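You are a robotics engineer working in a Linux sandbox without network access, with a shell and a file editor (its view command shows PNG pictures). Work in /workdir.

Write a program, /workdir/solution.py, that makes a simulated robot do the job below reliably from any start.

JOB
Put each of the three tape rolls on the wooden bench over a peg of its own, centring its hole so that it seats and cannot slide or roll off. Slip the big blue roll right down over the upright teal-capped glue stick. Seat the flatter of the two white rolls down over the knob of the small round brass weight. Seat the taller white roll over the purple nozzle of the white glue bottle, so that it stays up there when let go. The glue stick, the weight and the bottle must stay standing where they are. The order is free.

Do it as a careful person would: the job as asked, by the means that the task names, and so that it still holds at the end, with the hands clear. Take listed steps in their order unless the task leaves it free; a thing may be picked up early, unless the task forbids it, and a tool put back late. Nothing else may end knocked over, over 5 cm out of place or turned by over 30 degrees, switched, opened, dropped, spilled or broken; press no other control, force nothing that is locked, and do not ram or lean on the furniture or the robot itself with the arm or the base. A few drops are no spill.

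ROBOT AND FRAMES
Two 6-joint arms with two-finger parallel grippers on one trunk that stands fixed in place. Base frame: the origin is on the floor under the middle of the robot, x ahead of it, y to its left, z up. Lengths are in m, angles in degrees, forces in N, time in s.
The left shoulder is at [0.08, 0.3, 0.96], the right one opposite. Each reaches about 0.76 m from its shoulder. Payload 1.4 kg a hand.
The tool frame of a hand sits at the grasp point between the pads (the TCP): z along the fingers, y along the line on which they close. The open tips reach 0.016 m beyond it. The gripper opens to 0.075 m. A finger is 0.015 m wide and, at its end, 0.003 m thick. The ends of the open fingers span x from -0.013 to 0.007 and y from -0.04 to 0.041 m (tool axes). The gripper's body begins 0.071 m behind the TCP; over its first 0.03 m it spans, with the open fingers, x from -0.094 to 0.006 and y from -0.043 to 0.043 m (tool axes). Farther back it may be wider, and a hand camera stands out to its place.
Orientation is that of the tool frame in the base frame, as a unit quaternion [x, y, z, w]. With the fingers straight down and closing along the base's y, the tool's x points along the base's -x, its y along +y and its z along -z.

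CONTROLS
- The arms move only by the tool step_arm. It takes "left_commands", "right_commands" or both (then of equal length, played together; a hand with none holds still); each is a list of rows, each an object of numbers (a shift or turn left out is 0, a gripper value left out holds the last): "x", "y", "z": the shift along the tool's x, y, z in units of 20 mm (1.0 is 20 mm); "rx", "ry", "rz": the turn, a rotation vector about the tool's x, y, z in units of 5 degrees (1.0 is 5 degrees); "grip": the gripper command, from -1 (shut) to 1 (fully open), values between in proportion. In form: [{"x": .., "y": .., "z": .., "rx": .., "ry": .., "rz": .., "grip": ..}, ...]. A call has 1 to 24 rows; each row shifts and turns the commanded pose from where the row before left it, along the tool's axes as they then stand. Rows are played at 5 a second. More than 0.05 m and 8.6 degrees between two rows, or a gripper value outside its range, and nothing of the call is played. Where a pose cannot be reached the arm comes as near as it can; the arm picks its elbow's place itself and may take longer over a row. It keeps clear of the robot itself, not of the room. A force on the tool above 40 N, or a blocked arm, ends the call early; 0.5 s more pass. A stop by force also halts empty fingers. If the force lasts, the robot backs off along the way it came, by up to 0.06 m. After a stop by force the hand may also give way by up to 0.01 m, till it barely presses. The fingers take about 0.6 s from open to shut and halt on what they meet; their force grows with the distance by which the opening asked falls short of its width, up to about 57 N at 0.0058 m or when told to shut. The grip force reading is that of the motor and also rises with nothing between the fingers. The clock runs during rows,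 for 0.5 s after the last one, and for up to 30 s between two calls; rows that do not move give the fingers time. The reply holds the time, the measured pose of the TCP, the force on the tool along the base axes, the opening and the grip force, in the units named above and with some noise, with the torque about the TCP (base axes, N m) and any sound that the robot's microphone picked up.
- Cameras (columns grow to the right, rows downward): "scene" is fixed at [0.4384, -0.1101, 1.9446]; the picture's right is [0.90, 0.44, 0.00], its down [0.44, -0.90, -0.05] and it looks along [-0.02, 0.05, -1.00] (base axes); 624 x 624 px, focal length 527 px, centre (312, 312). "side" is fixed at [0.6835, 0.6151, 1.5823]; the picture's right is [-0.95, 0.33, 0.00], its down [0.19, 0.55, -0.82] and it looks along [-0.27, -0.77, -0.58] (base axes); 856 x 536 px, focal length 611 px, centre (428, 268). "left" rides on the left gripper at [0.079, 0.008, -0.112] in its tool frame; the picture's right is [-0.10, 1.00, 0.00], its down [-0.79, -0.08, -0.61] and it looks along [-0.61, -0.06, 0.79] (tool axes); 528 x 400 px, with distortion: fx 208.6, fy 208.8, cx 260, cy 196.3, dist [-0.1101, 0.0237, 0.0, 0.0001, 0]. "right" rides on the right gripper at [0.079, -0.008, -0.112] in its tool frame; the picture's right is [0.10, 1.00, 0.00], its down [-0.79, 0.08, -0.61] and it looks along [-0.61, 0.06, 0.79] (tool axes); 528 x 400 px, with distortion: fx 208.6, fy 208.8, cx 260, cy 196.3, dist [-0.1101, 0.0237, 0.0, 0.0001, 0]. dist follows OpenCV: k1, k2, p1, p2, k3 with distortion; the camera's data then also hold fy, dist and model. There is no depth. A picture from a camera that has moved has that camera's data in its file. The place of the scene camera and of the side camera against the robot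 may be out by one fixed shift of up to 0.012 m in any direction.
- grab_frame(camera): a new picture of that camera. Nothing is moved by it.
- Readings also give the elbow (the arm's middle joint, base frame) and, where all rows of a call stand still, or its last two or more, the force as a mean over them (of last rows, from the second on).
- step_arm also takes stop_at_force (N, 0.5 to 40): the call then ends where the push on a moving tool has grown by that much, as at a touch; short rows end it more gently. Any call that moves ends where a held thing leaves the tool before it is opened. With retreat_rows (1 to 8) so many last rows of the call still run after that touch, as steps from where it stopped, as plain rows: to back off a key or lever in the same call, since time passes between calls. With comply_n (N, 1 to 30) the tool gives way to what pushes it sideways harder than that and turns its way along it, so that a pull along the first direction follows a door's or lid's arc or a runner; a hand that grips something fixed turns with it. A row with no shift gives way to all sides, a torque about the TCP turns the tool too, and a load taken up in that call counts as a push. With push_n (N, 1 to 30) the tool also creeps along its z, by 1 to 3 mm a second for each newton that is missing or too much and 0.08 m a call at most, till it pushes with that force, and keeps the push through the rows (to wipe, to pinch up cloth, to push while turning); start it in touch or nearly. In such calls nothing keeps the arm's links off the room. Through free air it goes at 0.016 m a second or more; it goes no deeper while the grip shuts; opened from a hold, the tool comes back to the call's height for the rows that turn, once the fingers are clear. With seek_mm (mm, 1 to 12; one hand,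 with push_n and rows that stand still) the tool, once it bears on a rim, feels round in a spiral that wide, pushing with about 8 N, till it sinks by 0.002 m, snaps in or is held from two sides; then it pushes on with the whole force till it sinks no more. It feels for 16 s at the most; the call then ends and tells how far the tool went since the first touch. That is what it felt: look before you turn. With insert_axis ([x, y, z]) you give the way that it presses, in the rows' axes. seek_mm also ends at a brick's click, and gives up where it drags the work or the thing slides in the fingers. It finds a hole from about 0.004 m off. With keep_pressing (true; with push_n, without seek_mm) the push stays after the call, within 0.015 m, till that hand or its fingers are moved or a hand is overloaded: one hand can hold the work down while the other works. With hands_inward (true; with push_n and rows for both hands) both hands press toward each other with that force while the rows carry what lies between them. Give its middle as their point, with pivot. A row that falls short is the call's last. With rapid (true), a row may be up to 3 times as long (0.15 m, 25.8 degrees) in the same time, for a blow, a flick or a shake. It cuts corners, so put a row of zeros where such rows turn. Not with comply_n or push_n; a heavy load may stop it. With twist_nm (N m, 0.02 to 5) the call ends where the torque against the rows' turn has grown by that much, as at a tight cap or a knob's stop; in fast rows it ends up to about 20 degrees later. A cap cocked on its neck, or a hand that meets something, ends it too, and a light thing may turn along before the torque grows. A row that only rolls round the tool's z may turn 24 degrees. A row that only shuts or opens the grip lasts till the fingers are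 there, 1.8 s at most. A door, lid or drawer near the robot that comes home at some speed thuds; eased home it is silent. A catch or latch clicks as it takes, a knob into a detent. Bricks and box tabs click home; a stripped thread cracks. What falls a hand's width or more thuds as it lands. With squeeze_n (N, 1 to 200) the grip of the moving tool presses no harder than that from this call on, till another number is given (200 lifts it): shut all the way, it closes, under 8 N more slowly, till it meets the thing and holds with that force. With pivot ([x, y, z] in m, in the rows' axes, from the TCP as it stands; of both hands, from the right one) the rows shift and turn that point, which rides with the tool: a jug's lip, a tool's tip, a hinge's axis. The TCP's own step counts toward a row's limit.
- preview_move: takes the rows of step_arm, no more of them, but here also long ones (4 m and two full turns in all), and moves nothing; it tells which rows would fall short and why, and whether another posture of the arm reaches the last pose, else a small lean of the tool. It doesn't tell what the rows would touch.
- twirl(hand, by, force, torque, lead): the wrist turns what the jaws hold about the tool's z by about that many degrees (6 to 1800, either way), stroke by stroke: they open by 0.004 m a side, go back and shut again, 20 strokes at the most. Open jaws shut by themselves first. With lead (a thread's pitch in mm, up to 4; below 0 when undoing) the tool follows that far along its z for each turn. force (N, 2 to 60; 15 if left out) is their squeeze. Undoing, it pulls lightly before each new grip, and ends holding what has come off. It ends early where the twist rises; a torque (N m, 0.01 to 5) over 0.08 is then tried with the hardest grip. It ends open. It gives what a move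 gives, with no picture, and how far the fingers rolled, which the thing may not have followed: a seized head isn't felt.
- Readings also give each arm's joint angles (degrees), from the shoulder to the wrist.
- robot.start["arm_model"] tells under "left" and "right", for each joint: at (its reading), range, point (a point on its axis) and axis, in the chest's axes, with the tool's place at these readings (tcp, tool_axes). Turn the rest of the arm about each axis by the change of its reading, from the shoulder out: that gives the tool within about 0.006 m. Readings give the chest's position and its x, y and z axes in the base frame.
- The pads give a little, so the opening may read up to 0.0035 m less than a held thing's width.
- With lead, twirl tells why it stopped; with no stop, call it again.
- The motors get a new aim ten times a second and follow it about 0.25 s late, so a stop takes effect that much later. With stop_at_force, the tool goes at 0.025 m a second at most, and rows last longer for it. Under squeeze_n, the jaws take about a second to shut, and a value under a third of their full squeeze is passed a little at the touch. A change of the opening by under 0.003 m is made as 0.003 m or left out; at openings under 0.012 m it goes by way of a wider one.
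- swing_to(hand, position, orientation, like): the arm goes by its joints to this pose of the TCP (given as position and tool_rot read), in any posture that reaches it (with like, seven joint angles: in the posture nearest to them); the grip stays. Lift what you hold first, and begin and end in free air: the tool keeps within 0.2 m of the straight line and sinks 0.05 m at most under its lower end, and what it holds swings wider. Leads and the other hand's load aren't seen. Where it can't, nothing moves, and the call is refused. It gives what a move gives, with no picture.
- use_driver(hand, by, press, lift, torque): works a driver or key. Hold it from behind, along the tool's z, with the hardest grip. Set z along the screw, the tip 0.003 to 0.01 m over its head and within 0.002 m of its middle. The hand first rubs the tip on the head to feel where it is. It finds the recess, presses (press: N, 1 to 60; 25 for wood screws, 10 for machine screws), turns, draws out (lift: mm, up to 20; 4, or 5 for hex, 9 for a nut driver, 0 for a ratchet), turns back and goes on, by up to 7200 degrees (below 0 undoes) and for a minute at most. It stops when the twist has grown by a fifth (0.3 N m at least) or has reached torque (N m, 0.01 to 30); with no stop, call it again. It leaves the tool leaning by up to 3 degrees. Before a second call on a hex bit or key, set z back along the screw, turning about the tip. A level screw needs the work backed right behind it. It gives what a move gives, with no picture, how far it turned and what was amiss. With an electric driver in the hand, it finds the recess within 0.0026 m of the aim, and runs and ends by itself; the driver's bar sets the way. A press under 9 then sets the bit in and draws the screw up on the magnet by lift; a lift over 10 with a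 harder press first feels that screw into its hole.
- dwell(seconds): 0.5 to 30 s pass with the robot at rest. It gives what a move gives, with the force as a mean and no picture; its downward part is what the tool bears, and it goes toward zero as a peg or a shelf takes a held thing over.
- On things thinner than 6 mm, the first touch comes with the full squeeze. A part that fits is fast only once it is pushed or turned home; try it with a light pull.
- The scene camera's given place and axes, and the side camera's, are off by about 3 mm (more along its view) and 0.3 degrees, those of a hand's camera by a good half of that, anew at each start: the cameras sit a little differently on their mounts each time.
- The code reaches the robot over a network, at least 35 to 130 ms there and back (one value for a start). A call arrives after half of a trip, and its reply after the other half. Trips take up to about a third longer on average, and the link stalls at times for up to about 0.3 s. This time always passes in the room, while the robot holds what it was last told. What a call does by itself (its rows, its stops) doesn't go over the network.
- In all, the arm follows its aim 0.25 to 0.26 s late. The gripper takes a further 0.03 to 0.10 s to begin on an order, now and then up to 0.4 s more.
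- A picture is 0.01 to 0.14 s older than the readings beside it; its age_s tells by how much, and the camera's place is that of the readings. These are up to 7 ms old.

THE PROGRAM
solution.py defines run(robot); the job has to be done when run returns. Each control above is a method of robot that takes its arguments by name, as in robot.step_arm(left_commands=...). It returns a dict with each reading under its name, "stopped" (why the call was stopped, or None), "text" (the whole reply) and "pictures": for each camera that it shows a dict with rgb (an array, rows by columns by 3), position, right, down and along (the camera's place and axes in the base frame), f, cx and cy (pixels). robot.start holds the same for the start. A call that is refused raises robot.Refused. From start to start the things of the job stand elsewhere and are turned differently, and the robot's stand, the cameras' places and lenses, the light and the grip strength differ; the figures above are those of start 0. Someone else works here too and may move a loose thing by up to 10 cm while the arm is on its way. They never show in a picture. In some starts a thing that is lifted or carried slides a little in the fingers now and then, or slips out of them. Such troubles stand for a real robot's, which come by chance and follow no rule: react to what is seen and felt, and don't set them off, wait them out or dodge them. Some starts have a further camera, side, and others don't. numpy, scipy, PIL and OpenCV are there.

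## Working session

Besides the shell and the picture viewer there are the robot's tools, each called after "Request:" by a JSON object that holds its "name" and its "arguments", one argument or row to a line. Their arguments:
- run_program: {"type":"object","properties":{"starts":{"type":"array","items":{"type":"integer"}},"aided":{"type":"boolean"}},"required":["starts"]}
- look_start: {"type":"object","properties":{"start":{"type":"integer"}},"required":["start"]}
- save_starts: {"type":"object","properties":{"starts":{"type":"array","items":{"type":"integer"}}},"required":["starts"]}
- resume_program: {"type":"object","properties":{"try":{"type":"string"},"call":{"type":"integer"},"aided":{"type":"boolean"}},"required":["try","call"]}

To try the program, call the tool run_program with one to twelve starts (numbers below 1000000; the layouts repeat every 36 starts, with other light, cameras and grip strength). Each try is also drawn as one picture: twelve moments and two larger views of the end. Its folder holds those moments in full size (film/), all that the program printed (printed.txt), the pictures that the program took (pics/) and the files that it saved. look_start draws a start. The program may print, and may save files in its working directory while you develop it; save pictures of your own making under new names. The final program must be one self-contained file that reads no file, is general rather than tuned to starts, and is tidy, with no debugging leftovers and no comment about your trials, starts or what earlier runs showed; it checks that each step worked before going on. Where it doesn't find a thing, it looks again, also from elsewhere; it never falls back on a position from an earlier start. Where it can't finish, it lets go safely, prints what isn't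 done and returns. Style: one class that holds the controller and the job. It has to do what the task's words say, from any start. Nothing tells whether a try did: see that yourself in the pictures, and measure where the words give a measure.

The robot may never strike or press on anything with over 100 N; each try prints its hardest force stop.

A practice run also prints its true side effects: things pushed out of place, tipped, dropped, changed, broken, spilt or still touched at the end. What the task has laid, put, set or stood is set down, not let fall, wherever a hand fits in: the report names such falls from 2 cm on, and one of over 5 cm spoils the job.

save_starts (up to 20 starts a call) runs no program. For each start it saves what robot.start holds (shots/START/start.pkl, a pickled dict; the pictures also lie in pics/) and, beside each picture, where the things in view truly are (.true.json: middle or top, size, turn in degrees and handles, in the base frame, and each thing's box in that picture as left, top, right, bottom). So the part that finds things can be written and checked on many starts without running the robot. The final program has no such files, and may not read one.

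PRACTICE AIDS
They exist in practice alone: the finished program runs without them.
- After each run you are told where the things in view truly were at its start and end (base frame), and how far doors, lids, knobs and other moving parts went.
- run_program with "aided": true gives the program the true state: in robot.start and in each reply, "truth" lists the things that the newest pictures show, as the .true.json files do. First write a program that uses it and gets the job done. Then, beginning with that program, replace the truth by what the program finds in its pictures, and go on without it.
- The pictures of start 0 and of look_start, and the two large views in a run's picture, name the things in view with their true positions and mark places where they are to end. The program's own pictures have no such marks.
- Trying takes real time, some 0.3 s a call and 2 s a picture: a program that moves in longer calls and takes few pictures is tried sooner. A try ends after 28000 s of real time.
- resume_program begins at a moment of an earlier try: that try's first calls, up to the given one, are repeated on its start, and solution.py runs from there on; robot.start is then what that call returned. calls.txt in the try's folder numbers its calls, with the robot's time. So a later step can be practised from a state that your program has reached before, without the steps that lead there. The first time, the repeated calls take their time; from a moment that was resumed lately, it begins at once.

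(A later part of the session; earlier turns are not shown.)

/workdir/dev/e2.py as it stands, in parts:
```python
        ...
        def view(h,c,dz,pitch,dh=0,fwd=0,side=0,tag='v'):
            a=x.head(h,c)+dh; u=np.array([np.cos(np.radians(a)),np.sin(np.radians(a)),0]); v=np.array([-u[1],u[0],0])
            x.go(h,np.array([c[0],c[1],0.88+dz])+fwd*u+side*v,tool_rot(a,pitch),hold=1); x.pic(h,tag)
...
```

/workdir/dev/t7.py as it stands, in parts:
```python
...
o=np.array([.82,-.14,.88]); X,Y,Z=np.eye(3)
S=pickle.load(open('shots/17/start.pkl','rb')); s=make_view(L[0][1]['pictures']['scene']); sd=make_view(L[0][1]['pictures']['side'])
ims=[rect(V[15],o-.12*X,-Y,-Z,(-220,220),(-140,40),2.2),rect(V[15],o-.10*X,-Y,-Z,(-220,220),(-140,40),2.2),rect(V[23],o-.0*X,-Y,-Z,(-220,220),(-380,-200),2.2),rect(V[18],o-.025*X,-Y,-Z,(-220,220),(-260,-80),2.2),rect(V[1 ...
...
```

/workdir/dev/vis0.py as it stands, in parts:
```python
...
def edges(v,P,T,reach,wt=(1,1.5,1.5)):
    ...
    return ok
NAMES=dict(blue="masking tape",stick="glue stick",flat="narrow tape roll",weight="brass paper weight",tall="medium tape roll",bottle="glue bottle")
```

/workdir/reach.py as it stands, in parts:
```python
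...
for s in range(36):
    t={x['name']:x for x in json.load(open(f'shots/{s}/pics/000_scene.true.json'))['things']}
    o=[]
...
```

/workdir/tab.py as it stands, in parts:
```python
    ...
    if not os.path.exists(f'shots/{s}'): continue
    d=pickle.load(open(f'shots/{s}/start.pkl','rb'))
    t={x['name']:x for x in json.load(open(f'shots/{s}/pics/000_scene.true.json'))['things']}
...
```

View /workdir/v/a.png

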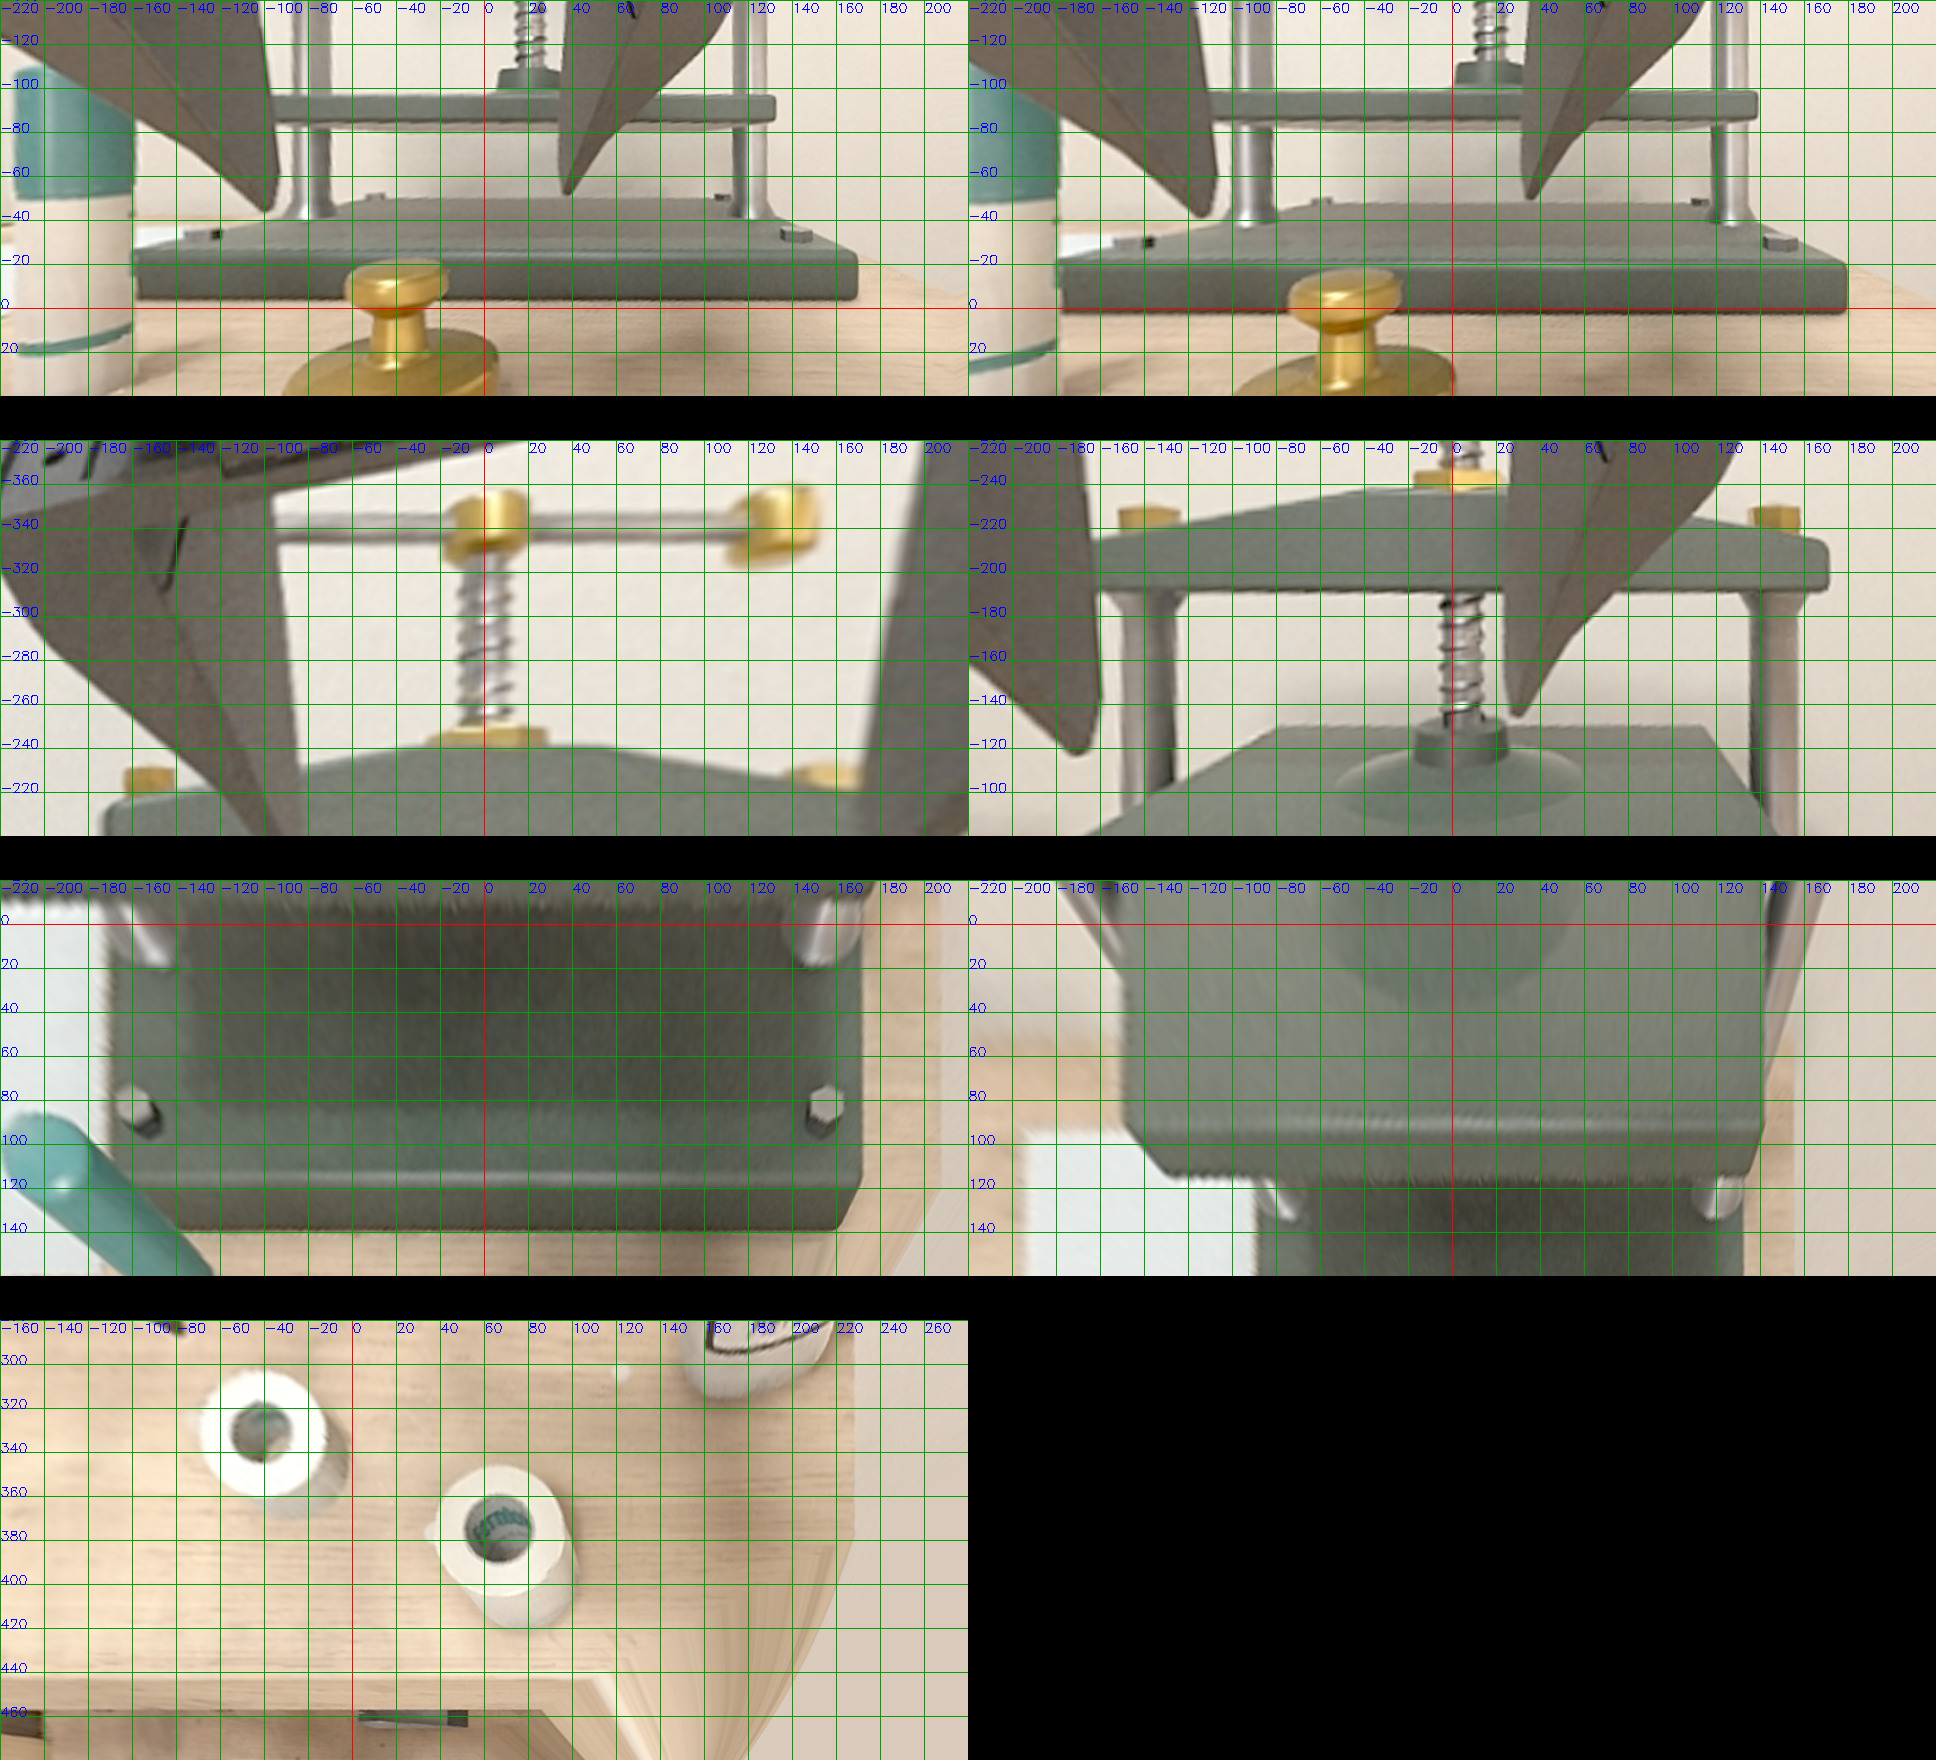

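```bash
cd /workdir; mkdir -p src; cat > src/a_head.py <<'E'
"""Puts three tape rolls over their pegs: a glue stick, a brass weight and a glue bottle.

Rolls and pegs are round, so each is found by fitting the outline of its profile to a picture.
One Kalman filter holds their places together with the errors of the arms and the cameras.
A roll is gripped with the hand pitched forward as far as the reach to its peg asks, and is
lowered in short steps while the hand's camera watches both the roll and the peg.
"""
from itertools import permutations, product
from types import SimpleNamespace as Record

import cv2
import numpy as np
from scipy.spatial.transform import Rotation

MM = 0.001
DEG = np.pi / 180
AHEAD, LEFT, UP = np.eye(3)
BENCH = 0.88
ARMS = ("left", "right")
PEG_OF = {"blue roll": "glue stick", "flat roll": "weight", "tall roll": "bottle"}
THINGS = ("blue roll", "weight", "glue stick", "bottle", "tall roll", "flat roll")

SHARP, SMOOTH, FAINT = 1, 0, -1


def round_shape(colour, profile, paint, columns, body=None):
    """A solid of revolution, given in mm as (radius, height) pairs.

    profile: its section, with how each corner shows. paint: circles that bear its colour.
    columns: cylinders that enclose it. body: section of a part that only hides other things.
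    """
    profile = np.array(profile, float) * [MM, MM, 1]
    solids = [profile] + ([np.array(body) * MM] if body else [])
    return Record(colour=colour, profile=profile, solids=solids, paint=np.array(paint) * MM,
                  columns=np.array(columns) * MM, radius=profile[:, 0].max(),
                  height=profile[:, 1].max())


SHAPES = {
    "blue roll": round_shape(
        "blue",
        [(38, 0, SHARP), (55.9, 0, SHARP), (55.9, 24.8, SHARP), (41.1, 24.9, SHARP),
         (38, 24.9, SHARP), (38, 0, SHARP)],
        paint=[(48, 25), (56, 12)], columns=[(56, 25)]),
    "flat roll": round_shape(
        "white",
        [(12.5, 0, FAINT), (25.9, 0, SHARP), (26, 11.7, SHARP), (13.8, 11.8, SHARP),
         (12.5, 11.8, FAINT), (12.5, 0, FAINT)],
        paint=[(20, 12), (26, 6)], columns=[(26, 12.5)]),
    "tall roll": round_shape(
        "white",
        [(12.5, 0, FAINT), (25, 0, SHARP), (25.1, 24.1, SHARP), (13.8, 24.2, SHARP),
         (12.5, 24.2, FAINT), (12.5, 0, FAINT)],
        paint=[(19.5, 24.4), (25.1, 7), (25.1, 18)], columns=[(25, 25)]),
    "weight": round_shape(
        "brass",
        [(0, 0, SMOOTH), (24.4, 0, SMOOTH), (24.4, 1.6, SMOOTH), (24.6, 17.8, SMOOTH),
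         (23.8, 18.9, SMOOTH), (6.4, 22.4, SMOOTH), (6, 31.9, SMOOTH), (11.5, 36.9, SMOOTH),
         (11.9, 40.2, SMOOTH), (11.2, 42.2, SMOOTH), (10, 43.1, SMOOTH), (0, 44, SMOOTH)],
        paint=[(17, 20.5), (24.6, 10), (5, 43.7)], columns=[(25, 21), (12, 44)]),
    "glue stick": round_shape(
        "teal",
        [(0, 0, SMOOTH), (12, 0, SMOOTH), (12.6, 11.8, SMOOTH), (12.1, 14.2, SMOOTH),
         (12.2, 59.1, SHARP), (12.4, 94.1, SMOOTH), (10.7, 96, SMOOTH), (9.2, 96.6, SMOOTH),
         (0, 96.8, SMOOTH)],
        paint=[(7, 97), (12.4, 68), (12.5, 85)], columns=[(12.5, 97)]),
    "bottle": round_shape(
        "purple",
        [(0, 133, SMOOTH), (14.4, 132.9, SHARP), (14.3, 147.7, SMOOTH), (7.3, 150.4, SMOOTH),
         (3.3, 174.5, SMOOTH), (0, 175, SMOOTH)],
        paint=[(9, 150), (14.5, 140), (5.6, 162)],
        columns=[(33, 110), (24, 125), (15, 150), (7, 175)],
        body=[(0, 0), (32, 0), (32, 103), (13, 128), (13, 132), (0, 132)]),
}

# The screw press as boxes about its middle: half depth, half width, height.
PRESS = np.array([(110, 175, 24), (100, 140, 100), (28, 172, 245), (20, 152, 360)]) * MM

# A finger in the tool frame: z, its two edges along x, and its thickness there.
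FINGER = np.array([(16, -4, 6, 3), (6, -12, 7, 5), (-6, -21, 8, 7), (-20, -32, 9, 11),
                   (-38, -48, 10, 17), (-54, -95, 11, 22), (-66, -95, 12, 22)]) * MM
FULL_OPENING = 0.075


# ---------------------------------------------------------------- geometry

def norm(v):
    return np.linalg.norm(v, axis=-1)


def unit(v):
    return v / np.maximum(norm(v), 1e-12)[..., None]


def turn(vector):
    return Rotation.from_rotvec(vector).as_matrix()


def turn_about(axis, angles):
    return turn(np.multiply.outer(angles, axis))


def turn_of(matrix):
    return Rotation.from_matrix(matrix).as_rotvec()


def tilt_to(axis):
    """The shortest rotation that takes the vertical to this axis."""
    return turn(unit(np.cross(UP, axis)) * tilt_of(axis))


def tilt_of(axis):
    return np.arccos(np.clip(axis[2], -1, 1))


def circle(radius, height, count):
    a = np.linspace(0, 2 * np.pi, count, endpoint=False)
    return np.stack([radius * np.cos(a), radius * np.sin(a), np.full(count, height)], 1)


def grid(*axes):
    return np.stack(np.meshgrid(*axes, indexing="ij"), -1).reshape(-1, len(axes))


def placed(name, foot, axis=UP):
    """A thing at a pose: the middle of its underside and the direction of its axis."""
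    return Record(name=name, shape=SHAPES[name], foot=np.array(foot, float), axis=np.array(axis))


def hides(thing, eye, points):
    """Which of the points the thing hides from the eye."""
    frame = tilt_to(thing.axis)
    start = (points - thing.foot) @ frame
    ray = unit(eye - points) @ frame
    hit = np.zeros(len(points), bool)
    for solid in thing.shape.solids:
        r0, z0 = solid[:-1, 0], solid[:-1, 1]
        dr, dz = np.diff(solid[:, 0]), np.diff(solid[:, 1])
        dz = np.where(np.abs(dz) < 1e-5, 1e-5, dz)
        radius, slope = r0 + dr / dz * (start[:, 2:] - z0), dr / dz * ray[:, 2:]
        a = (ray[:, :2] ** 2).sum(1)[:, None] - slope ** 2
        b = (ray[:, :2] * start[:, :2]).sum(1)[:, None] - radius * slope
        root = b * b - a * ((start[:, :2] ** 2).sum(1)[:, None] - radius ** 2)
        for sign in (-1, 1):
            t = (sign * np.sqrt(np.maximum(root, 0)) - b) / np.where(a == 0, 1e-12, a)
            share = (start[:, 2:] + t * ray[:, 2:] - z0) / dz
            hit |= ((root > 0) & (t > 0.6 * MM) & (t < norm(eye - points)[:, None])
                    & (share >= 0) & (share <= 1)).any(1)
    return hit


E
cat > src/b_vision.py <<'E'
# ---------------------------------------------------------------- pictures

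def make_view(picture):
    u, _, vt = np.linalg.svd(np.array([picture[k] for k in ("right", "down", "along")], float).T)
    dist = picture.get("dist")
    rgb = np.ascontiguousarray(picture["rgb"], np.uint8)
    return Record(rgb=rgb, eye=np.array(picture["position"], float), axes=u @ vt,
                  focal=np.array([picture["f"], picture.get("fy", picture["f"])], float),
                  centre=np.array([picture["cx"], picture["cy"]], float) - 0.5,
                  dist=np.zeros(5) if dist is None else np.array(dist, float),
                  covered=np.zeros(rgb.shape[:2], np.uint8))


def distort(view, xy):
    k1, k2, p1, p2, k3 = view.dist
    x, y = xy[..., 0], xy[..., 1]
    r2 = x * x + y * y
    gain = 1 + r2 * (k1 + r2 * (k2 + r2 * k3))
    bent = [x * gain + 2 * p1 * x * y + p2 * (r2 + 2 * x * x),
            y * gain + 2 * p2 * x * y + p1 * (r2 + 2 * y * y)]
    return np.stack(bent, -1) * view.focal + view.centre


def undistort(view, pixels):
    xy = (pixels - view.centre) / view.focal
    for _ in range(25):
        xy = xy + 0.8 * (pixels - distort(view, xy)) / view.focal
    return xy


def project(view, points):
    local = (points - view.eye) @ view.axes
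    return distort(view, np.clip(local[..., :2] / np.maximum(local[..., 2:], 1e-4), -3, 3))


def pixel_values(image, pixels):
    index = np.rint(pixels).astype(int)
    return image[index[..., 1].clip(0, image.shape[0] - 1),
                 index[..., 0].clip(0, image.shape[1] - 1)]


def in_sight(view, points, others=()):
    """Which points lie in the picture, hidden neither by the robot nor by the other things."""
    pixels = project(view, points)
    seen = ((pixels > 3) & (pixels < np.array(view.covered.shape[::-1]) - 4)).all(-1)
    seen &= pixel_values(view.covered, pixels) == 0
    for other in others:
        seen &= ~hides(other, view.eye, points)
    return seen


def wood_colour(view):
    """The colour of the bench top in this picture, if enough of it shows."""
    points = grid(np.arange(0.42, 0.68, 0.01), np.arange(-0.25, 0.3, 0.01), [BENCH])
    colours = pixel_values(view.rgb, project(view, points[in_sight(view, points)]))
    colours = colours[colours[:, 0] < 250]
    return np.median(colours, axis=0) + 1.0 if len(colours) > 60 else None


def analyse(view, wood):
    """Adds maps of colour and of edge strength to a view; the bench sets the white balance."""
    def above(value, low, high):
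        return np.clip((value - low) / (high - low), 0, 1)

    image = view.rgb.astype(np.float32)
    view.lab = cv2.GaussianBlur(cv2.cvtColor(image / 255, cv2.COLOR_RGB2Lab), (0, 0), 0.6)
    view.lab *= np.float32([1, 1.5, 1.5])
    image = cv2.GaussianBlur(image, (0, 0), 0.7)
    r, g, b = cv2.split(image * np.float32([200, 165, 135] / wood) + 4)
    view.colours = {
        "blue": above(b / r, 1.25, 1.5) * above(b / g, 1.15, 1.3) * above(g / r, 0.95, 1.1),
        "teal": above(g / r, 1.2, 1.45) * above(b / r, 1.1, 1.3) * above(g / b, 0.8, 0.9),
        "purple": above(b / g, 1.2, 1.45) * above(r / g, 1.05, 1.2),
        "brass": above(g / b, 1.45, 1.75) * above(r / g, 0.95, 1.05),
        "white": above(b / r, 0.72, 0.8) * above(r / b, 0.8, 0.9) * above(g, 75, 105),
    }
    dx, dy = (cv2.Sobel(view.lab, -1, *order) / 8 for order in ((1, 0), (0, 1)))
    slopes = [norm(dx * np.float32(np.cos(a)) + dy * np.float32(np.sin(a)))
              for a in np.arange(8) * np.pi / 8]
    view.edges = np.stack([cv2.GaussianBlur(s / (s + 4), (0, 0), 0.6) for s in slopes])


def straight_edges(view):
    """The straight edges in a view, each as the rays (camera axes) to its two ends."""
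    height, width = view.covered.shape
    cx, cy = view.centre
    span = undistort(view, np.array([[0, cy], [width - 1, cy], [cx, 0], [cx, height - 1]]))
    low, high, step = span.min(0), span.max(0), 1 / (1.3 * view.focal[0])
    plane = np.stack(np.meshgrid(*(np.arange(low[i], high[i], step) for i in (0, 1))), -1)
    grey = cv2.remap(cv2.cvtColor(view.rgb, cv2.COLOR_RGB2GRAY), np.float32(distort(view, plane)),
                     None, cv2.INTER_CUBIC, borderMode=cv2.BORDER_REPLICATE)
    ends = cv2.createLineSegmentDetector().detect(grey)[0]
    ends = np.zeros((0, 2, 2)) if ends is None else ends.reshape(-1, 2, 2).astype(float)
    ends = ends[norm(ends[:, 0] - ends[:, 1]) > 16] * step + low
    share = np.linspace(0.1, 0.9, 5)[:, None]
    along = distort(view, ends[:, :1] * share + ends[:, 1:] * (1 - share))
    ends = ends[pixel_values(view.covered, along).mean(1) < 0.3]
    return unit(np.concatenate([ends, np.ones((len(ends), 2, 1))], -1))


def room_axes(view):
    """The directions along which the furniture's edges run, from an overhead view."""
    rays = straight_edges(view) @ view.axes.T
    run = np.diff(rays[..., :2] / rays[..., 2:], axis=1)[:, 0]
    tried = np.arange(-45, 45, 0.1) * DEG
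    miss = (np.arctan2(run[:, 1], run[:, 0]) - tried[:, None] + 45 * DEG) % (90 * DEG) - 45 * DEG
    return turn_about(UP, tried[(np.exp(-(miss / DEG) ** 2) @ norm(run)).argmax()])


def square_to_room(view, room, doubt):
    """The turn of the camera that lines its straight edges up with the room, and its covariance."""
    ends = straight_edges(view)
    normal, middle = np.cross(ends[:, 0], ends[:, 1]), unit(ends.sum(1))
    noise = np.hypot(0.002, 1.2 / (norm(normal) * view.focal[0]) ** 1.5)
    rows, axes, prior = np.arange(len(ends)), view.axes, np.eye(3) / (5 * DEG) ** 2
    for slack in np.r_[np.geomspace(max(doubt, 0.5 * DEG), 0.15 * DEG, 14), 0, 0, 0]:
        planes = unit(normal) @ axes.T
        lever = np.sqrt(np.maximum(1 - (middle @ axes.T @ room) ** 2, 1e-4))
        misses = planes @ room / lever
        nearest = np.abs(misses).argmin(1)
        miss, lever = misses[rows, nearest], lever[rows, nearest]
        slope = np.cross(planes, room.T[nearest]) / lever[:, None]
        sigma = np.hypot(noise, slack)
        weight = (lever > 0.2) / (sigma * (1 + (miss / sigma / 2) ** 2)) ** 2
        information = (slope.T * weight) @ slope + prior
        pull = slope.T @ (weight * miss) + prior @ turn_of(axes @ view.axes.T)
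        axes = turn(-np.linalg.solve(information, pull)) @ axes
    if (np.abs(miss) < 3 * noise).sum() < 20:
        return None
    return turn_of(axes @ view.axes.T), 4 * np.linalg.inv(information)


def outline(view, thing):
    """Points and tangents along the thing's silhouette and sharp edges, as the view sees them."""
    profile, frame = thing.shape.profile, tilt_to(thing.axis)
    eye = (view.eye - thing.foot) @ frame
    out, bearing = max(np.hypot(eye[0], eye[1]), 1e-6), np.arctan2(eye[1], eye[0])
    distance = norm(eye - profile[:, 1].mean() * UP)
    spacing = 1.5 * max(distance, 0.08) / view.focal[0]
    sides = np.diff(profile[:, :2], axis=0)
    normals = unit(sides[:, ::-1] * [1, -1])
    points, tangents = [], []
    for i, (r, z, kind) in enumerate(profile[:-1]):
        if r > 0 and kind != FAINT:
            ring = circle(r, z, max(8, int(2 * np.pi * r / spacing)))
            before, after = (n[0] * (ring[:, :2] @ eye[:2] / r - r) + n[1] * (eye[2] - z) > 0
                             for n in normals[[i - 1, i]])
            ring = ring[before | after if kind == SHARP else before != after]
            points.append(ring)
            tangents.append(np.cross(UP, ring) / r)
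        if normals[i, 0] > 0.3:
            cosine = (r - normals[i, 1] / normals[i, 0] * (eye[2] - z)) / out
            count = round(norm(sides[i]) * out / distance / spacing)
            if abs(cosine) < 1 and count:
                section = profile[i, :2] + np.outer((np.arange(count) + 0.5) / count, sides[i])
                for a in bearing + np.arccos(cosine) * np.array([-1, 1]):
                    plane = np.array([[np.cos(a), np.sin(a), 0], UP])
                    points.append(section @ plane)
                    tangents.append(np.tile(unit(sides[i]) @ plane, (count, 1)))
    points = np.concatenate(points) @ frame.T + thing.foot
    shown = ~hides(thing, view.eye, points)
    return points[shown], np.concatenate(tangents)[shown] @ frame.T


def visible_outline(view, thing, others):
    """The outline's points in sight, their normals in the picture, and their share of it."""
    points, tangents = outline(view, thing)
    seen = in_sight(view, points, others)
    points, tangents = points[seen], tangents[seen]
    along = unit(project(view, points + 0.1 * MM * tangents) - project(view, points))
    return points, along[:, ::-1] * [1, -1], seen.sum() / max(len(seen), 1)


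def visible_paint(view, thing, others):
    points = np.concatenate([circle(r, z, 20) for r, z in thing.shape.paint])
    points = points @ tilt_to(thing.axis).T + thing.foot
    return points[in_sight(view, points, [thing, *others])]


def nearest_edges(view, pixels, normals, reach):
    """How far along each normal the picture has an edge (pixels), and how strong that is."""
    steps = np.arange(-reach - 1, reach + 1.01, 0.5)
    lines = pixels[:, None] + normals[:, None] * steps[:, None]
    across = (normals[:, ::-1] * [1, -1])[:, None]
    shades = sum(cv2.remap(view.lab, np.float32(lines + k * across), None, cv2.INTER_CUBIC,
                           borderMode=cv2.BORDER_REPLICATE) for k in (-1, 0, 1)) / 3
    slope, steps = norm(shades[:, 2:] - shades[:, :-2]), steps[2:-2]
    before, at, after = slope[:, :-2], slope[:, 1:-1], slope[:, 2:]
    merit = np.where((at >= before) & (at > after), at * np.exp(-(steps / reach) ** 2), 0)
    best = np.arange(len(pixels)), merit.argmax(1)
    bend = np.minimum(before[best] - 2 * at[best] + after[best], -1e-6)
    found = merit[best] > 0
    return (steps[best[1]] + 0.25 * (before[best] - after[best]) / bend) * found, at[best] * found


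def rough_fit(view, thing, spread, others):
    """Shifts the thing, within the covariance spread, to where edges and colour agree best."""
    points, normals, _ = visible_outline(view, thing, others)
    if len(points) < 12:
        return thing
    points, normals = (a[::1 + len(points) // 120] for a in (points, normals))
    pixels = project(view, points)
    motion = np.stack([project(view, points + MM * e) - pixels for e in np.eye(3)], -1) / MM
    motion = np.einsum("nij,ni->nj", motion, normals)
    root = 3.3 * np.linalg.cholesky(spread)
    squares, directions = np.linalg.eigh(root.T @ motion.T @ motion @ root / len(points))
    counts = np.minimum(np.sqrt(np.maximum(squares, 0)) / 0.8 + 0.5, [3, 18, 24]).astype(int)
    trials = grid(*(np.arange(-n, n + 1) / max(n, 1) for n in counts))
    trials = trials[norm(trials) <= 1.01]
    shifts = (trials @ (root @ directions).T)[:, None]
    slant = np.rint(np.arctan2(normals[:, 1], normals[:, 0]) * 8 / np.pi).astype(int) % 8
    moved = project(view, points + shifts)
    merit = sum(pixel_values(view.edges[k], moved[:, slant == k]).sum(1) for k in range(8))
    merit = merit / len(points) - 0.04 * norm(trials) ** 2
    paint = visible_paint(view, thing, others)
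    if len(paint):
        colour = view.colours[thing.shape.colour]
        merit += 0.4 * pixel_values(colour, project(view, paint + shifts)).mean(1)
    return placed(thing.name, thing.foot + shifts[merit.argmax(), 0], thing.axis)


def fit(view, guess, spread, others=(), tilt_doubt=1e-4):
    """Fits a thing's outline to the picture near a guess. None if too little of it is in sight.

    The result also has its covariance, the share of its outline in sight, the share of that
    which lies on edges (support), how well its colour matches, and whether it counts as found.
    """
    thing = rough_fit(view, guess, spread, others)
    start = thing.foot
    prior = np.eye(5) / tilt_doubt ** 2
    prior[:3, :3] = np.linalg.inv(4 * spread + np.eye(3) * (2 * MM) ** 2)
    for reach in (3, 2.5, 2, 1.5, 1.5, 1.5):
        points, normals, share = visible_outline(view, thing, others)
        if len(points) < 16 or share < 0.2:
            return None
        pixels = project(view, points)
        miss, strength = nearest_edges(view, pixels, normals, reach)
        slope = np.stack([((project(view, points + 1e-5 * e) - pixels) * normals).sum(1) / 1e-5
                          for e in np.eye(3)], 1)
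        hinges = tilt_to(thing.axis)[:, :2]
        slope = np.hstack([slope, np.cross(points - thing.foot, slope) @ hinges])
        weight = (np.minimum(strength / 6, 1) / (1 + (3 * miss / reach) ** 2) / 0.4) ** 2
        covariance = np.linalg.inv((slope.T * weight) @ slope + prior)
        gone = np.r_[thing.foot - start, np.cross(guess.axis, thing.axis) @ hinges]
        step = covariance @ (slope.T @ (weight * miss) - prior @ gone)
        thing = placed(thing.name, thing.foot + step[:3], turn(hinges @ step[3:]) @ thing.axis)
    paint = project(view, visible_paint(view, thing, others))
    colours = pixel_values(view.colours[thing.shape.colour], paint)
    ray = points.mean(0) - view.eye
    pixel = norm(ray) / view.focal[0]
    thing.covariance = (covariance[:3, :3] + np.eye(3) * (0.15 * pixel) ** 2
                        + np.outer(ray, ray) * (0.12 * pixel / thing.shape.radius) ** 2)
    thing.share = share
    thing.support = np.mean((np.abs(miss) < 0.75) * np.clip(strength - 1, 0, 1))
    thing.match = colours.mean() if len(colours) else 0.0
    thing.found = thing.support > 0.6 and thing.match > 0.5
    return thing


def search(view, name, others, height=0.0):
    """Looks for a thing all over the bench. Gives the fits that count as found, best first."""
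    shape = SHAPES[name]
    colour = view.colours[shape.colour] * (view.covered == 0)
    colour[[0, -1]], colour[:, [0, -1]] = 0, 0
    feet = grid(np.arange(0.3, 0.95, 0.004), np.arange(-0.5, 0.6, 0.004), [BENCH + height])
    radius, level = shape.paint[0]
    for count, least in ((4, 0.2), (16, 0.45)):
        merit = pixel_values(colour, project(view, feet[:, None] + circle(radius, level, count)))
        feet, merit = feet[merit.mean(1) > least], merit.mean(1)[merit.mean(1) > least]
    blanks = [circle(shape.radius + 8 * MM, level, 16)]
    if name in PEG_OF:
        blanks.append(circle(0.6 * shape.profile[0, 0], level, 8))
    for blank in blanks:
        merit = merit - 0.6 * pixel_values(colour, project(view, feet[:, None] + blank)).mean(1)
    fits = []
    while len(feet) and merit.max() > 0.2 and len(fits) < 8:
        foot = feet[merit.argmax()]
        fits.append(fit(view, placed(name, foot), np.diag([4 * MM, 4 * MM, MM]) ** 2, others))
        apart = norm(feet - foot) > 0.025
        feet, merit = feet[apart], merit[apart]
    fits = [f for f in fits if f and f.found and f.share > 0.45]
    return sorted(fits, key=lambda f: -f.support - 0.3 * f.match)


def find_press(view, room):
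    """The middle of the screw press, from the front of its dark green base. None if unseen."""
    step = 2 * MM
    xs, ys = np.arange(0.45, 1.1, step), np.arange(-0.6, 0.6, step)
    points = grid(xs, ys, [BENCH]) @ room.T
    r, g, b = pixel_values(cv2.blur(view.rgb, (3, 3)), project(view, points)).astype(float).T
    wood = wood_colour(view)
    if wood is None:
        return None
    green = (r < 0.55 * wood[0]) & (g / wood[1] > 1.27 * r / wood[0])
    green &= g / wood[1] > 0.83 * b / wood[2]
    votes = ((2.0 * green - 1) * in_sight(view, points)).reshape(len(xs), len(ys))
    rim, depth, width = 8, 40, round(2 * PRESS[0, 1] / step)
    pattern = -np.ones((depth + rim, width + 2 * rim), np.float32)
    pattern[rim:, rim:-rim] = 1
    merit = cv2.matchTemplate(np.float32(votes), pattern, cv2.TM_CCORR)
    i, j = np.unravel_index(merit.argmax(), merit.shape)
    if merit[i, j] < 0.25 * pattern.size:
        return None
    corner = np.array([xs[i + rim], ys[j + rim]]) - step / 2
    return room @ np.r_[corner + PRESS[0, :2], BENCH]


E
cat > dev/t8.py <<'E'
import sys,pickle,json,time; sys.path+=['.']
exec(open('src/a_head.py').read()+open('src/b_vision.py').read())
np.set_printoptions(precision=1,suppress=True,linewidth=200)
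NAMES={"blue roll":"masking tape","glue stick":"glue stick","flat roll":"narrow tape roll","weight":"brass paper weight","tall roll":"medium tape roll","bottle":"glue bottle"}
for s in range(40):
    d=pickle.load(open(f'shots/{s}/start.pkl','rb'))
    t={x['name']:np.array(x['centre']) for x in json.load(open(f'shots/{s}/pics/000_scene.true.json'))['things']}
    t0=time.time(); v=make_view(d['pictures']['scene']); analyse(v,wood_colour(v)); room=room_axes(v); pr=find_press(v,room)
    o=[];others=[];sh=None
    for n in THINGS:
        F=search(v,n,others)
        if sh is None: sh=(F[0].foot-t[NAMES[n]])[:2]
        o.append(n[:4]+':'+'|'.join('%.0f s%.2f m%.1f'%(1e3*norm((f.foot-t[NAMES[n]])[:2]-sh),f.support,f.match) for f in F[:3]))
        if F and SHAPES[n].colour!='white': others.append(F[0])
    print(s,'%.1f'%(turn_of(room)[2]/DEG),None if pr is None else ((pr-t['light pad'])[:2]-[.21,-.6]-sh).round(3)*1e3,' '.join(o).replace('0.','.'))
print(time.time()-t0)
E
python3 dev/t8.py
```

```text
0 0.2 [5. 1.] blue:0 s.86 m.7 weig:3 s.65 m.8 glue: bott:2 s.95 m.9 tall:1 s.91 m1.0|118 s.88 m1.0 flat:1 s.99 m1.0|118 s.77 m1.0
1 -0.1 [ 4. -0.] blue:0 s.88 m.8 weig:1 s.90 m.8 glue: bott:0 s1.00 m.9 tall:1 s.81 m.8|204 s.76 m.8 flat:207 s1.00 m.9|2 s.86 m.9
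2 -0.2 [ 2. -3.] blue:0 s.87 m.8 weig:0 s.93 m.7 glue: bott:2 s.98 m.8 tall:2 s.84 m.8|105 s.68 m1.0 flat:2 s.93 m1.0|107 s.81 m.9
3 -0.1 [ 4. -4.] blue:0 s.88 m.8 weig:1 s.86 m1.0 glue:1 s.98 m.6 bott:0 s.95 m.9 tall:1 s.89 m.8|193 s.74 m.8 flat:0 s.87 m.9|197 s.74 m.8
4 -0.1 [2. 3.] blue:0 s.89 m.9 weig:1 s.76 m.9 glue: bott:1 s.87 m.8 tall:2 s.71 m.8|238 s.69 m.7 flat:2 s.85 m.8|242 s.71 m.9
5 -0.1 [11.  2.] blue:0 s.88 m.9 weig:1 s.78 m.8 glue: bott:2 s.89 m.9 tall:1 s.94 m.8|176 s.74 m.8 flat:2 s.95 m.9|177 s.80 m.9
6 0.0 [4. 2.] blue:0 s.87 m.8 weig:1 s.80 m.9 glue: bott:0 s1.00 m.8 tall:1 s.85 m.9|112 s.81 m.8 flat:110 s.94 m.9|2 s.86 m.9
7 0.1 [3. 2.] blue:0 s.90 m.9 weig:1 s.89 m.8 glue: bott:2 s1.00 m.8 tall:122 s.84 m.7|1 s.84 m.7 flat:2 s.85 m.9|122 s.75 m.8
8 -0.1 [ 7. -0.] blue:0 s.89 m.9 weig:1 s.74 m.8 glue: bott:0 s.93 m.9 tall:1 s.94 m1.0|162 s.85 m1.0 flat:1 s.98 m1.0|165 s.86 m1.0
9 0.0 [6. 1.] blue:0 s.87 m.7 weig:1 s.79 m.9 glue: bott:1 s.91 m.9 tall:198 s.78 m.9|1 s.83 m.7 flat:2 s.98 m.9|203 s.71 m.9
10 0.2 [3. 1.] blue:0 s.86 m.8 weig:1 s.72 m.7 glue: bott:1 s1.00 m.9 tall:181 s.83 m1.0|1 s.77 m.7 flat:1 s.98 m1.0|182 s.81 m.7
11 0.3 [4. 7.] blue:0 s.90 m.9 weig:2 s.75 m.8 glue: bott:2 s1.00 m.9 tall:0 s.82 m.7|144 s.72 m.7 flat:1 s.92 m.8|144 s.81 m.8
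12 0.1 [ 1. -7.] blue:0 s.85 m.7 weig:2 s.81 m.9 glue: bott:2 s.91 m.9 tall:3 s.95 m.7|154 s.68 m.8 flat:2 s.93 m.8|165 s.84 m.8
13 0.0 [14.  1.] blue:0 s.88 m.9 weig:2 s.82 m.9 glue:3 s.92 m.5 bott:3 s.88 m.9 tall:1 s.95 m.9|104 s.73 m.8 flat:2 s.92 m.9|105 s.86 m1.0
14 -0.2 [14. -1.] blue:0 s.89 m.9 weig:0 s.81 m1.0 glue:2 s.89 m.6 bott:1 s.94 m.9 tall:1 s.90 m.9|104 s.72 m.7 flat:2 s.93 m.8|105 s.82 m1.0
15 0.1 [10. -1.] blue:0 s.89 m.8 weig:3 s.91 m.9 glue: bott:2 s1.00 m.8 tall:180 s.90 m1.0|2 s.89 m.9 flat:1 s1.00 m1.0|186 s.84 m1.0
16 -0.2 [12.  1.] blue:0 s.88 m.9 weig:1 s.84 m1.0 glue:3 s.95 m.7 bott:2 s.89 m.9 tall:1 s.94 m.8|107 s.81 m.7 flat:2 s.88 m.9|108 s.77 m.9
17 -0.1 [ 9. -1.] blue:0 s.91 m.9 weig:1 s.86 m.9 glue:1 s.88 m.6 bott:0 s.92 m.9 tall:2 s.97 m.9|141 s.80 m.8 flat:2 s.93 m.9|145 s.77 m.9
18 -0.3 [ 9. -3.] blue:0 s.87 m.8 weig:1 s.82 m1.0 glue:1 s.87 m.5 bott:2 s.93 m.9 tall:1 s.93 m.9|118 s.81 m.8 flat:1 s.85 m.9|120 s.81 m1.0
19 -0.2 [4. 7.] blue:0 s.88 m.9 weig:1 s.68 m.8 glue:2 s.94 m.6 bott:1 s.89 m.8 tall:1 s.77 m.7 flat:2 s.88 m.8|255 s.82 m.9
20 0.1 [ 5. -3.] blue:0 s.87 m.8 weig:2 s.78 m1.0 glue: bott:2 s.92 m.9 tall:3 s.96 m.9|205 s.91 m.9 flat:2 s.85 m1.0|209 s.74 m.9
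21 -0.5 [-1. -4.] blue:0 s.86 m.8 weig:2 s.85 m.7 glue: bott:2 s.98 m.8 tall:4 s.93 m.7|247 s.80 m1.0 flat:3 s.95 m1.0|253 s.83 m.9
22 -0.2 [11. -1.] blue:0 s.89 m.9 weig:2 s.82 m1.0 glue:0 s.95 m.6 bott:0 s.92 m.9 tall:1 s.95 m.9|119 s.77 m.8 flat:1 s.93 m.9|122 s.81 m.9
23 0.1 [10. -0.] blue:0 s.84 m.7 weig:2 s.79 m.9 glue:2 s.92 m.6 bott:1 s.93 m.9 tall:1 s.89 m.9|274 s.75 m.9 flat:1 s.94 m1.0|281 s.80 m.9
24 0.1 [10.  0.] blue:0 s.88 m.9 weig:1 s.83 m1.0 glue: bott:2 s.92 m.9 tall:2 s.89 m.9|159 s.79 m1.0 flat:1 s1.00 m1.0|163 s.83 m.9
25 -0.2 [ 9. -2.] blue:0 s.90 m.9 weig:1 s.89 m.9 glue:1 s.94 m.7 bott:0 s.93 m.9 tall:1 s.98 m.8|191 s.82 m.6 flat:2 s.94 m.8|194 s.81 m.9
26 0.1 [14.  1.] blue:0 s.87 m.8 weig:4 s.81 m1.0 glue:5 s.96 m.7 bott:5 s.90 m.9 tall:2 s.92 m.9|145 s.65 m.8 flat:2 s.93 m.9|147 s.80 m1.0
27 0.2 [-1. -7.] blue:0 s.89 m.8 weig:1 s.77 m.8|256 s.65 m.8 glue: bott:2 s.93 m.9 tall:3 s.99 m.7|204 s.63 m.8 flat:1 s.94 m.9|215 s.87 m.8
28 0.0 [ 4. -1.] blue:0 s.87 m.7 weig:1 s.91 m.7 glue:3 s.61 m.5 bott:1 s.98 m.8 tall:242 s.90 m1.0|1 s.86 m.8 flat:1 s1.00 m1.0|245 s.85 m.9
29 0.1 [ 8. -3.] blue:0 s.80 m.7 weig:2 s.87 m1.0 glue: bott:3 s.89 m.9 tall:196 s.95 m1.0|3 s.96 m.8 flat:2 s.97 m1.0|202 s.83 m.8
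30 -0.1 [ 2. -8.] blue:0 s.86 m.8 weig:1 s.82 m.9 glue: bott:4 s.95 m.9 tall:3 s.94 m.6|134 s.75 m.7 flat:2 s.94 m.8|141 s.76 m.7
31 0.1 [ 5. -4.] blue:0 s.82 m.8 weig:2 s.87 m.9 glue: bott:3 s.89 m.9 tall:2 s.94 m.7|104 s.66 m.9 flat:1 s.86 m.9|111 s.81 m.9
32 0.3 [ 7. -1.] blue:0 s.89 m.8 weig:1 s.89 m.8 glue: bott:2 s.87 m.9 tall:3 s.95 m.7|225 s.88 m.9 flat:2 s.95 m.9|231 s.84 m.9
33 -0.2 [4. 4.] blue:0 s.84 m.8 weig:0 s.73 m1.0 glue:1 s.98 m.7 bott:1 s.95 m.9 tall:1 s.90 m.8|140 s.73 m.7 flat:2 s.94 m.9|140 s.83 m.9
34 0.1 None blue:0 s.90 m.9 weig:1 s.82 m.6 glue: bott:1 s1.00 m.8 tall:0 s.74 m.7 flat:0 s.84 m.8|180 s.71 m.8
35 0.1 [11. -5.] blue:0 s.85 m.9 weig:4 s.76 m1.0 glue:4 s.95 m.7 bott:4 s.81 m.9 tall:5 s.98 m.9|171 s.62 m.9 flat:3 s.90 m1.0|179 s.82 m1.0
36 0.0 [ 8. -4.] blue:0 s.77 m.7 weig:2 s.77 m1.0 glue:1 s.94 m.6 bott:2 s.89 m.9 tall:2 s.94 m.8|117 s.80 m.9 flat:1 s.90 m1.0|121 s.79 m.9
37 -0.1 [12. -2.] blue:0 s.89 m.9 weig:0 s.82 m1.0 glue:2 s.96 m.6 bott:0 s.91 m1.0 tall:2 s.97 m.9|207 s.80 m.8 flat:3 s.95 m.8|212 s.79 m.9
38 0.0 [ 6. -2.] blue:0 s.89 m.8 weig:1 s.75 m.8 glue: bott:1 s.93 m.8 tall:106 s.90 m1.0|0 s.84 m.9 flat:1 s.97 m1.0|107 s.87 m.9
39 0.1 [ 9. -2.] blue:0 s.88 m.9 weig:1 s.86 m1.0 glue:2 s.89 m.6 bott:2 s.89 m.9 tall:3 s.97 m.9|192 s.87 m.9 flat:2 s.81 m1.0|198 s.77 m1.0
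0.8073837757110596
```

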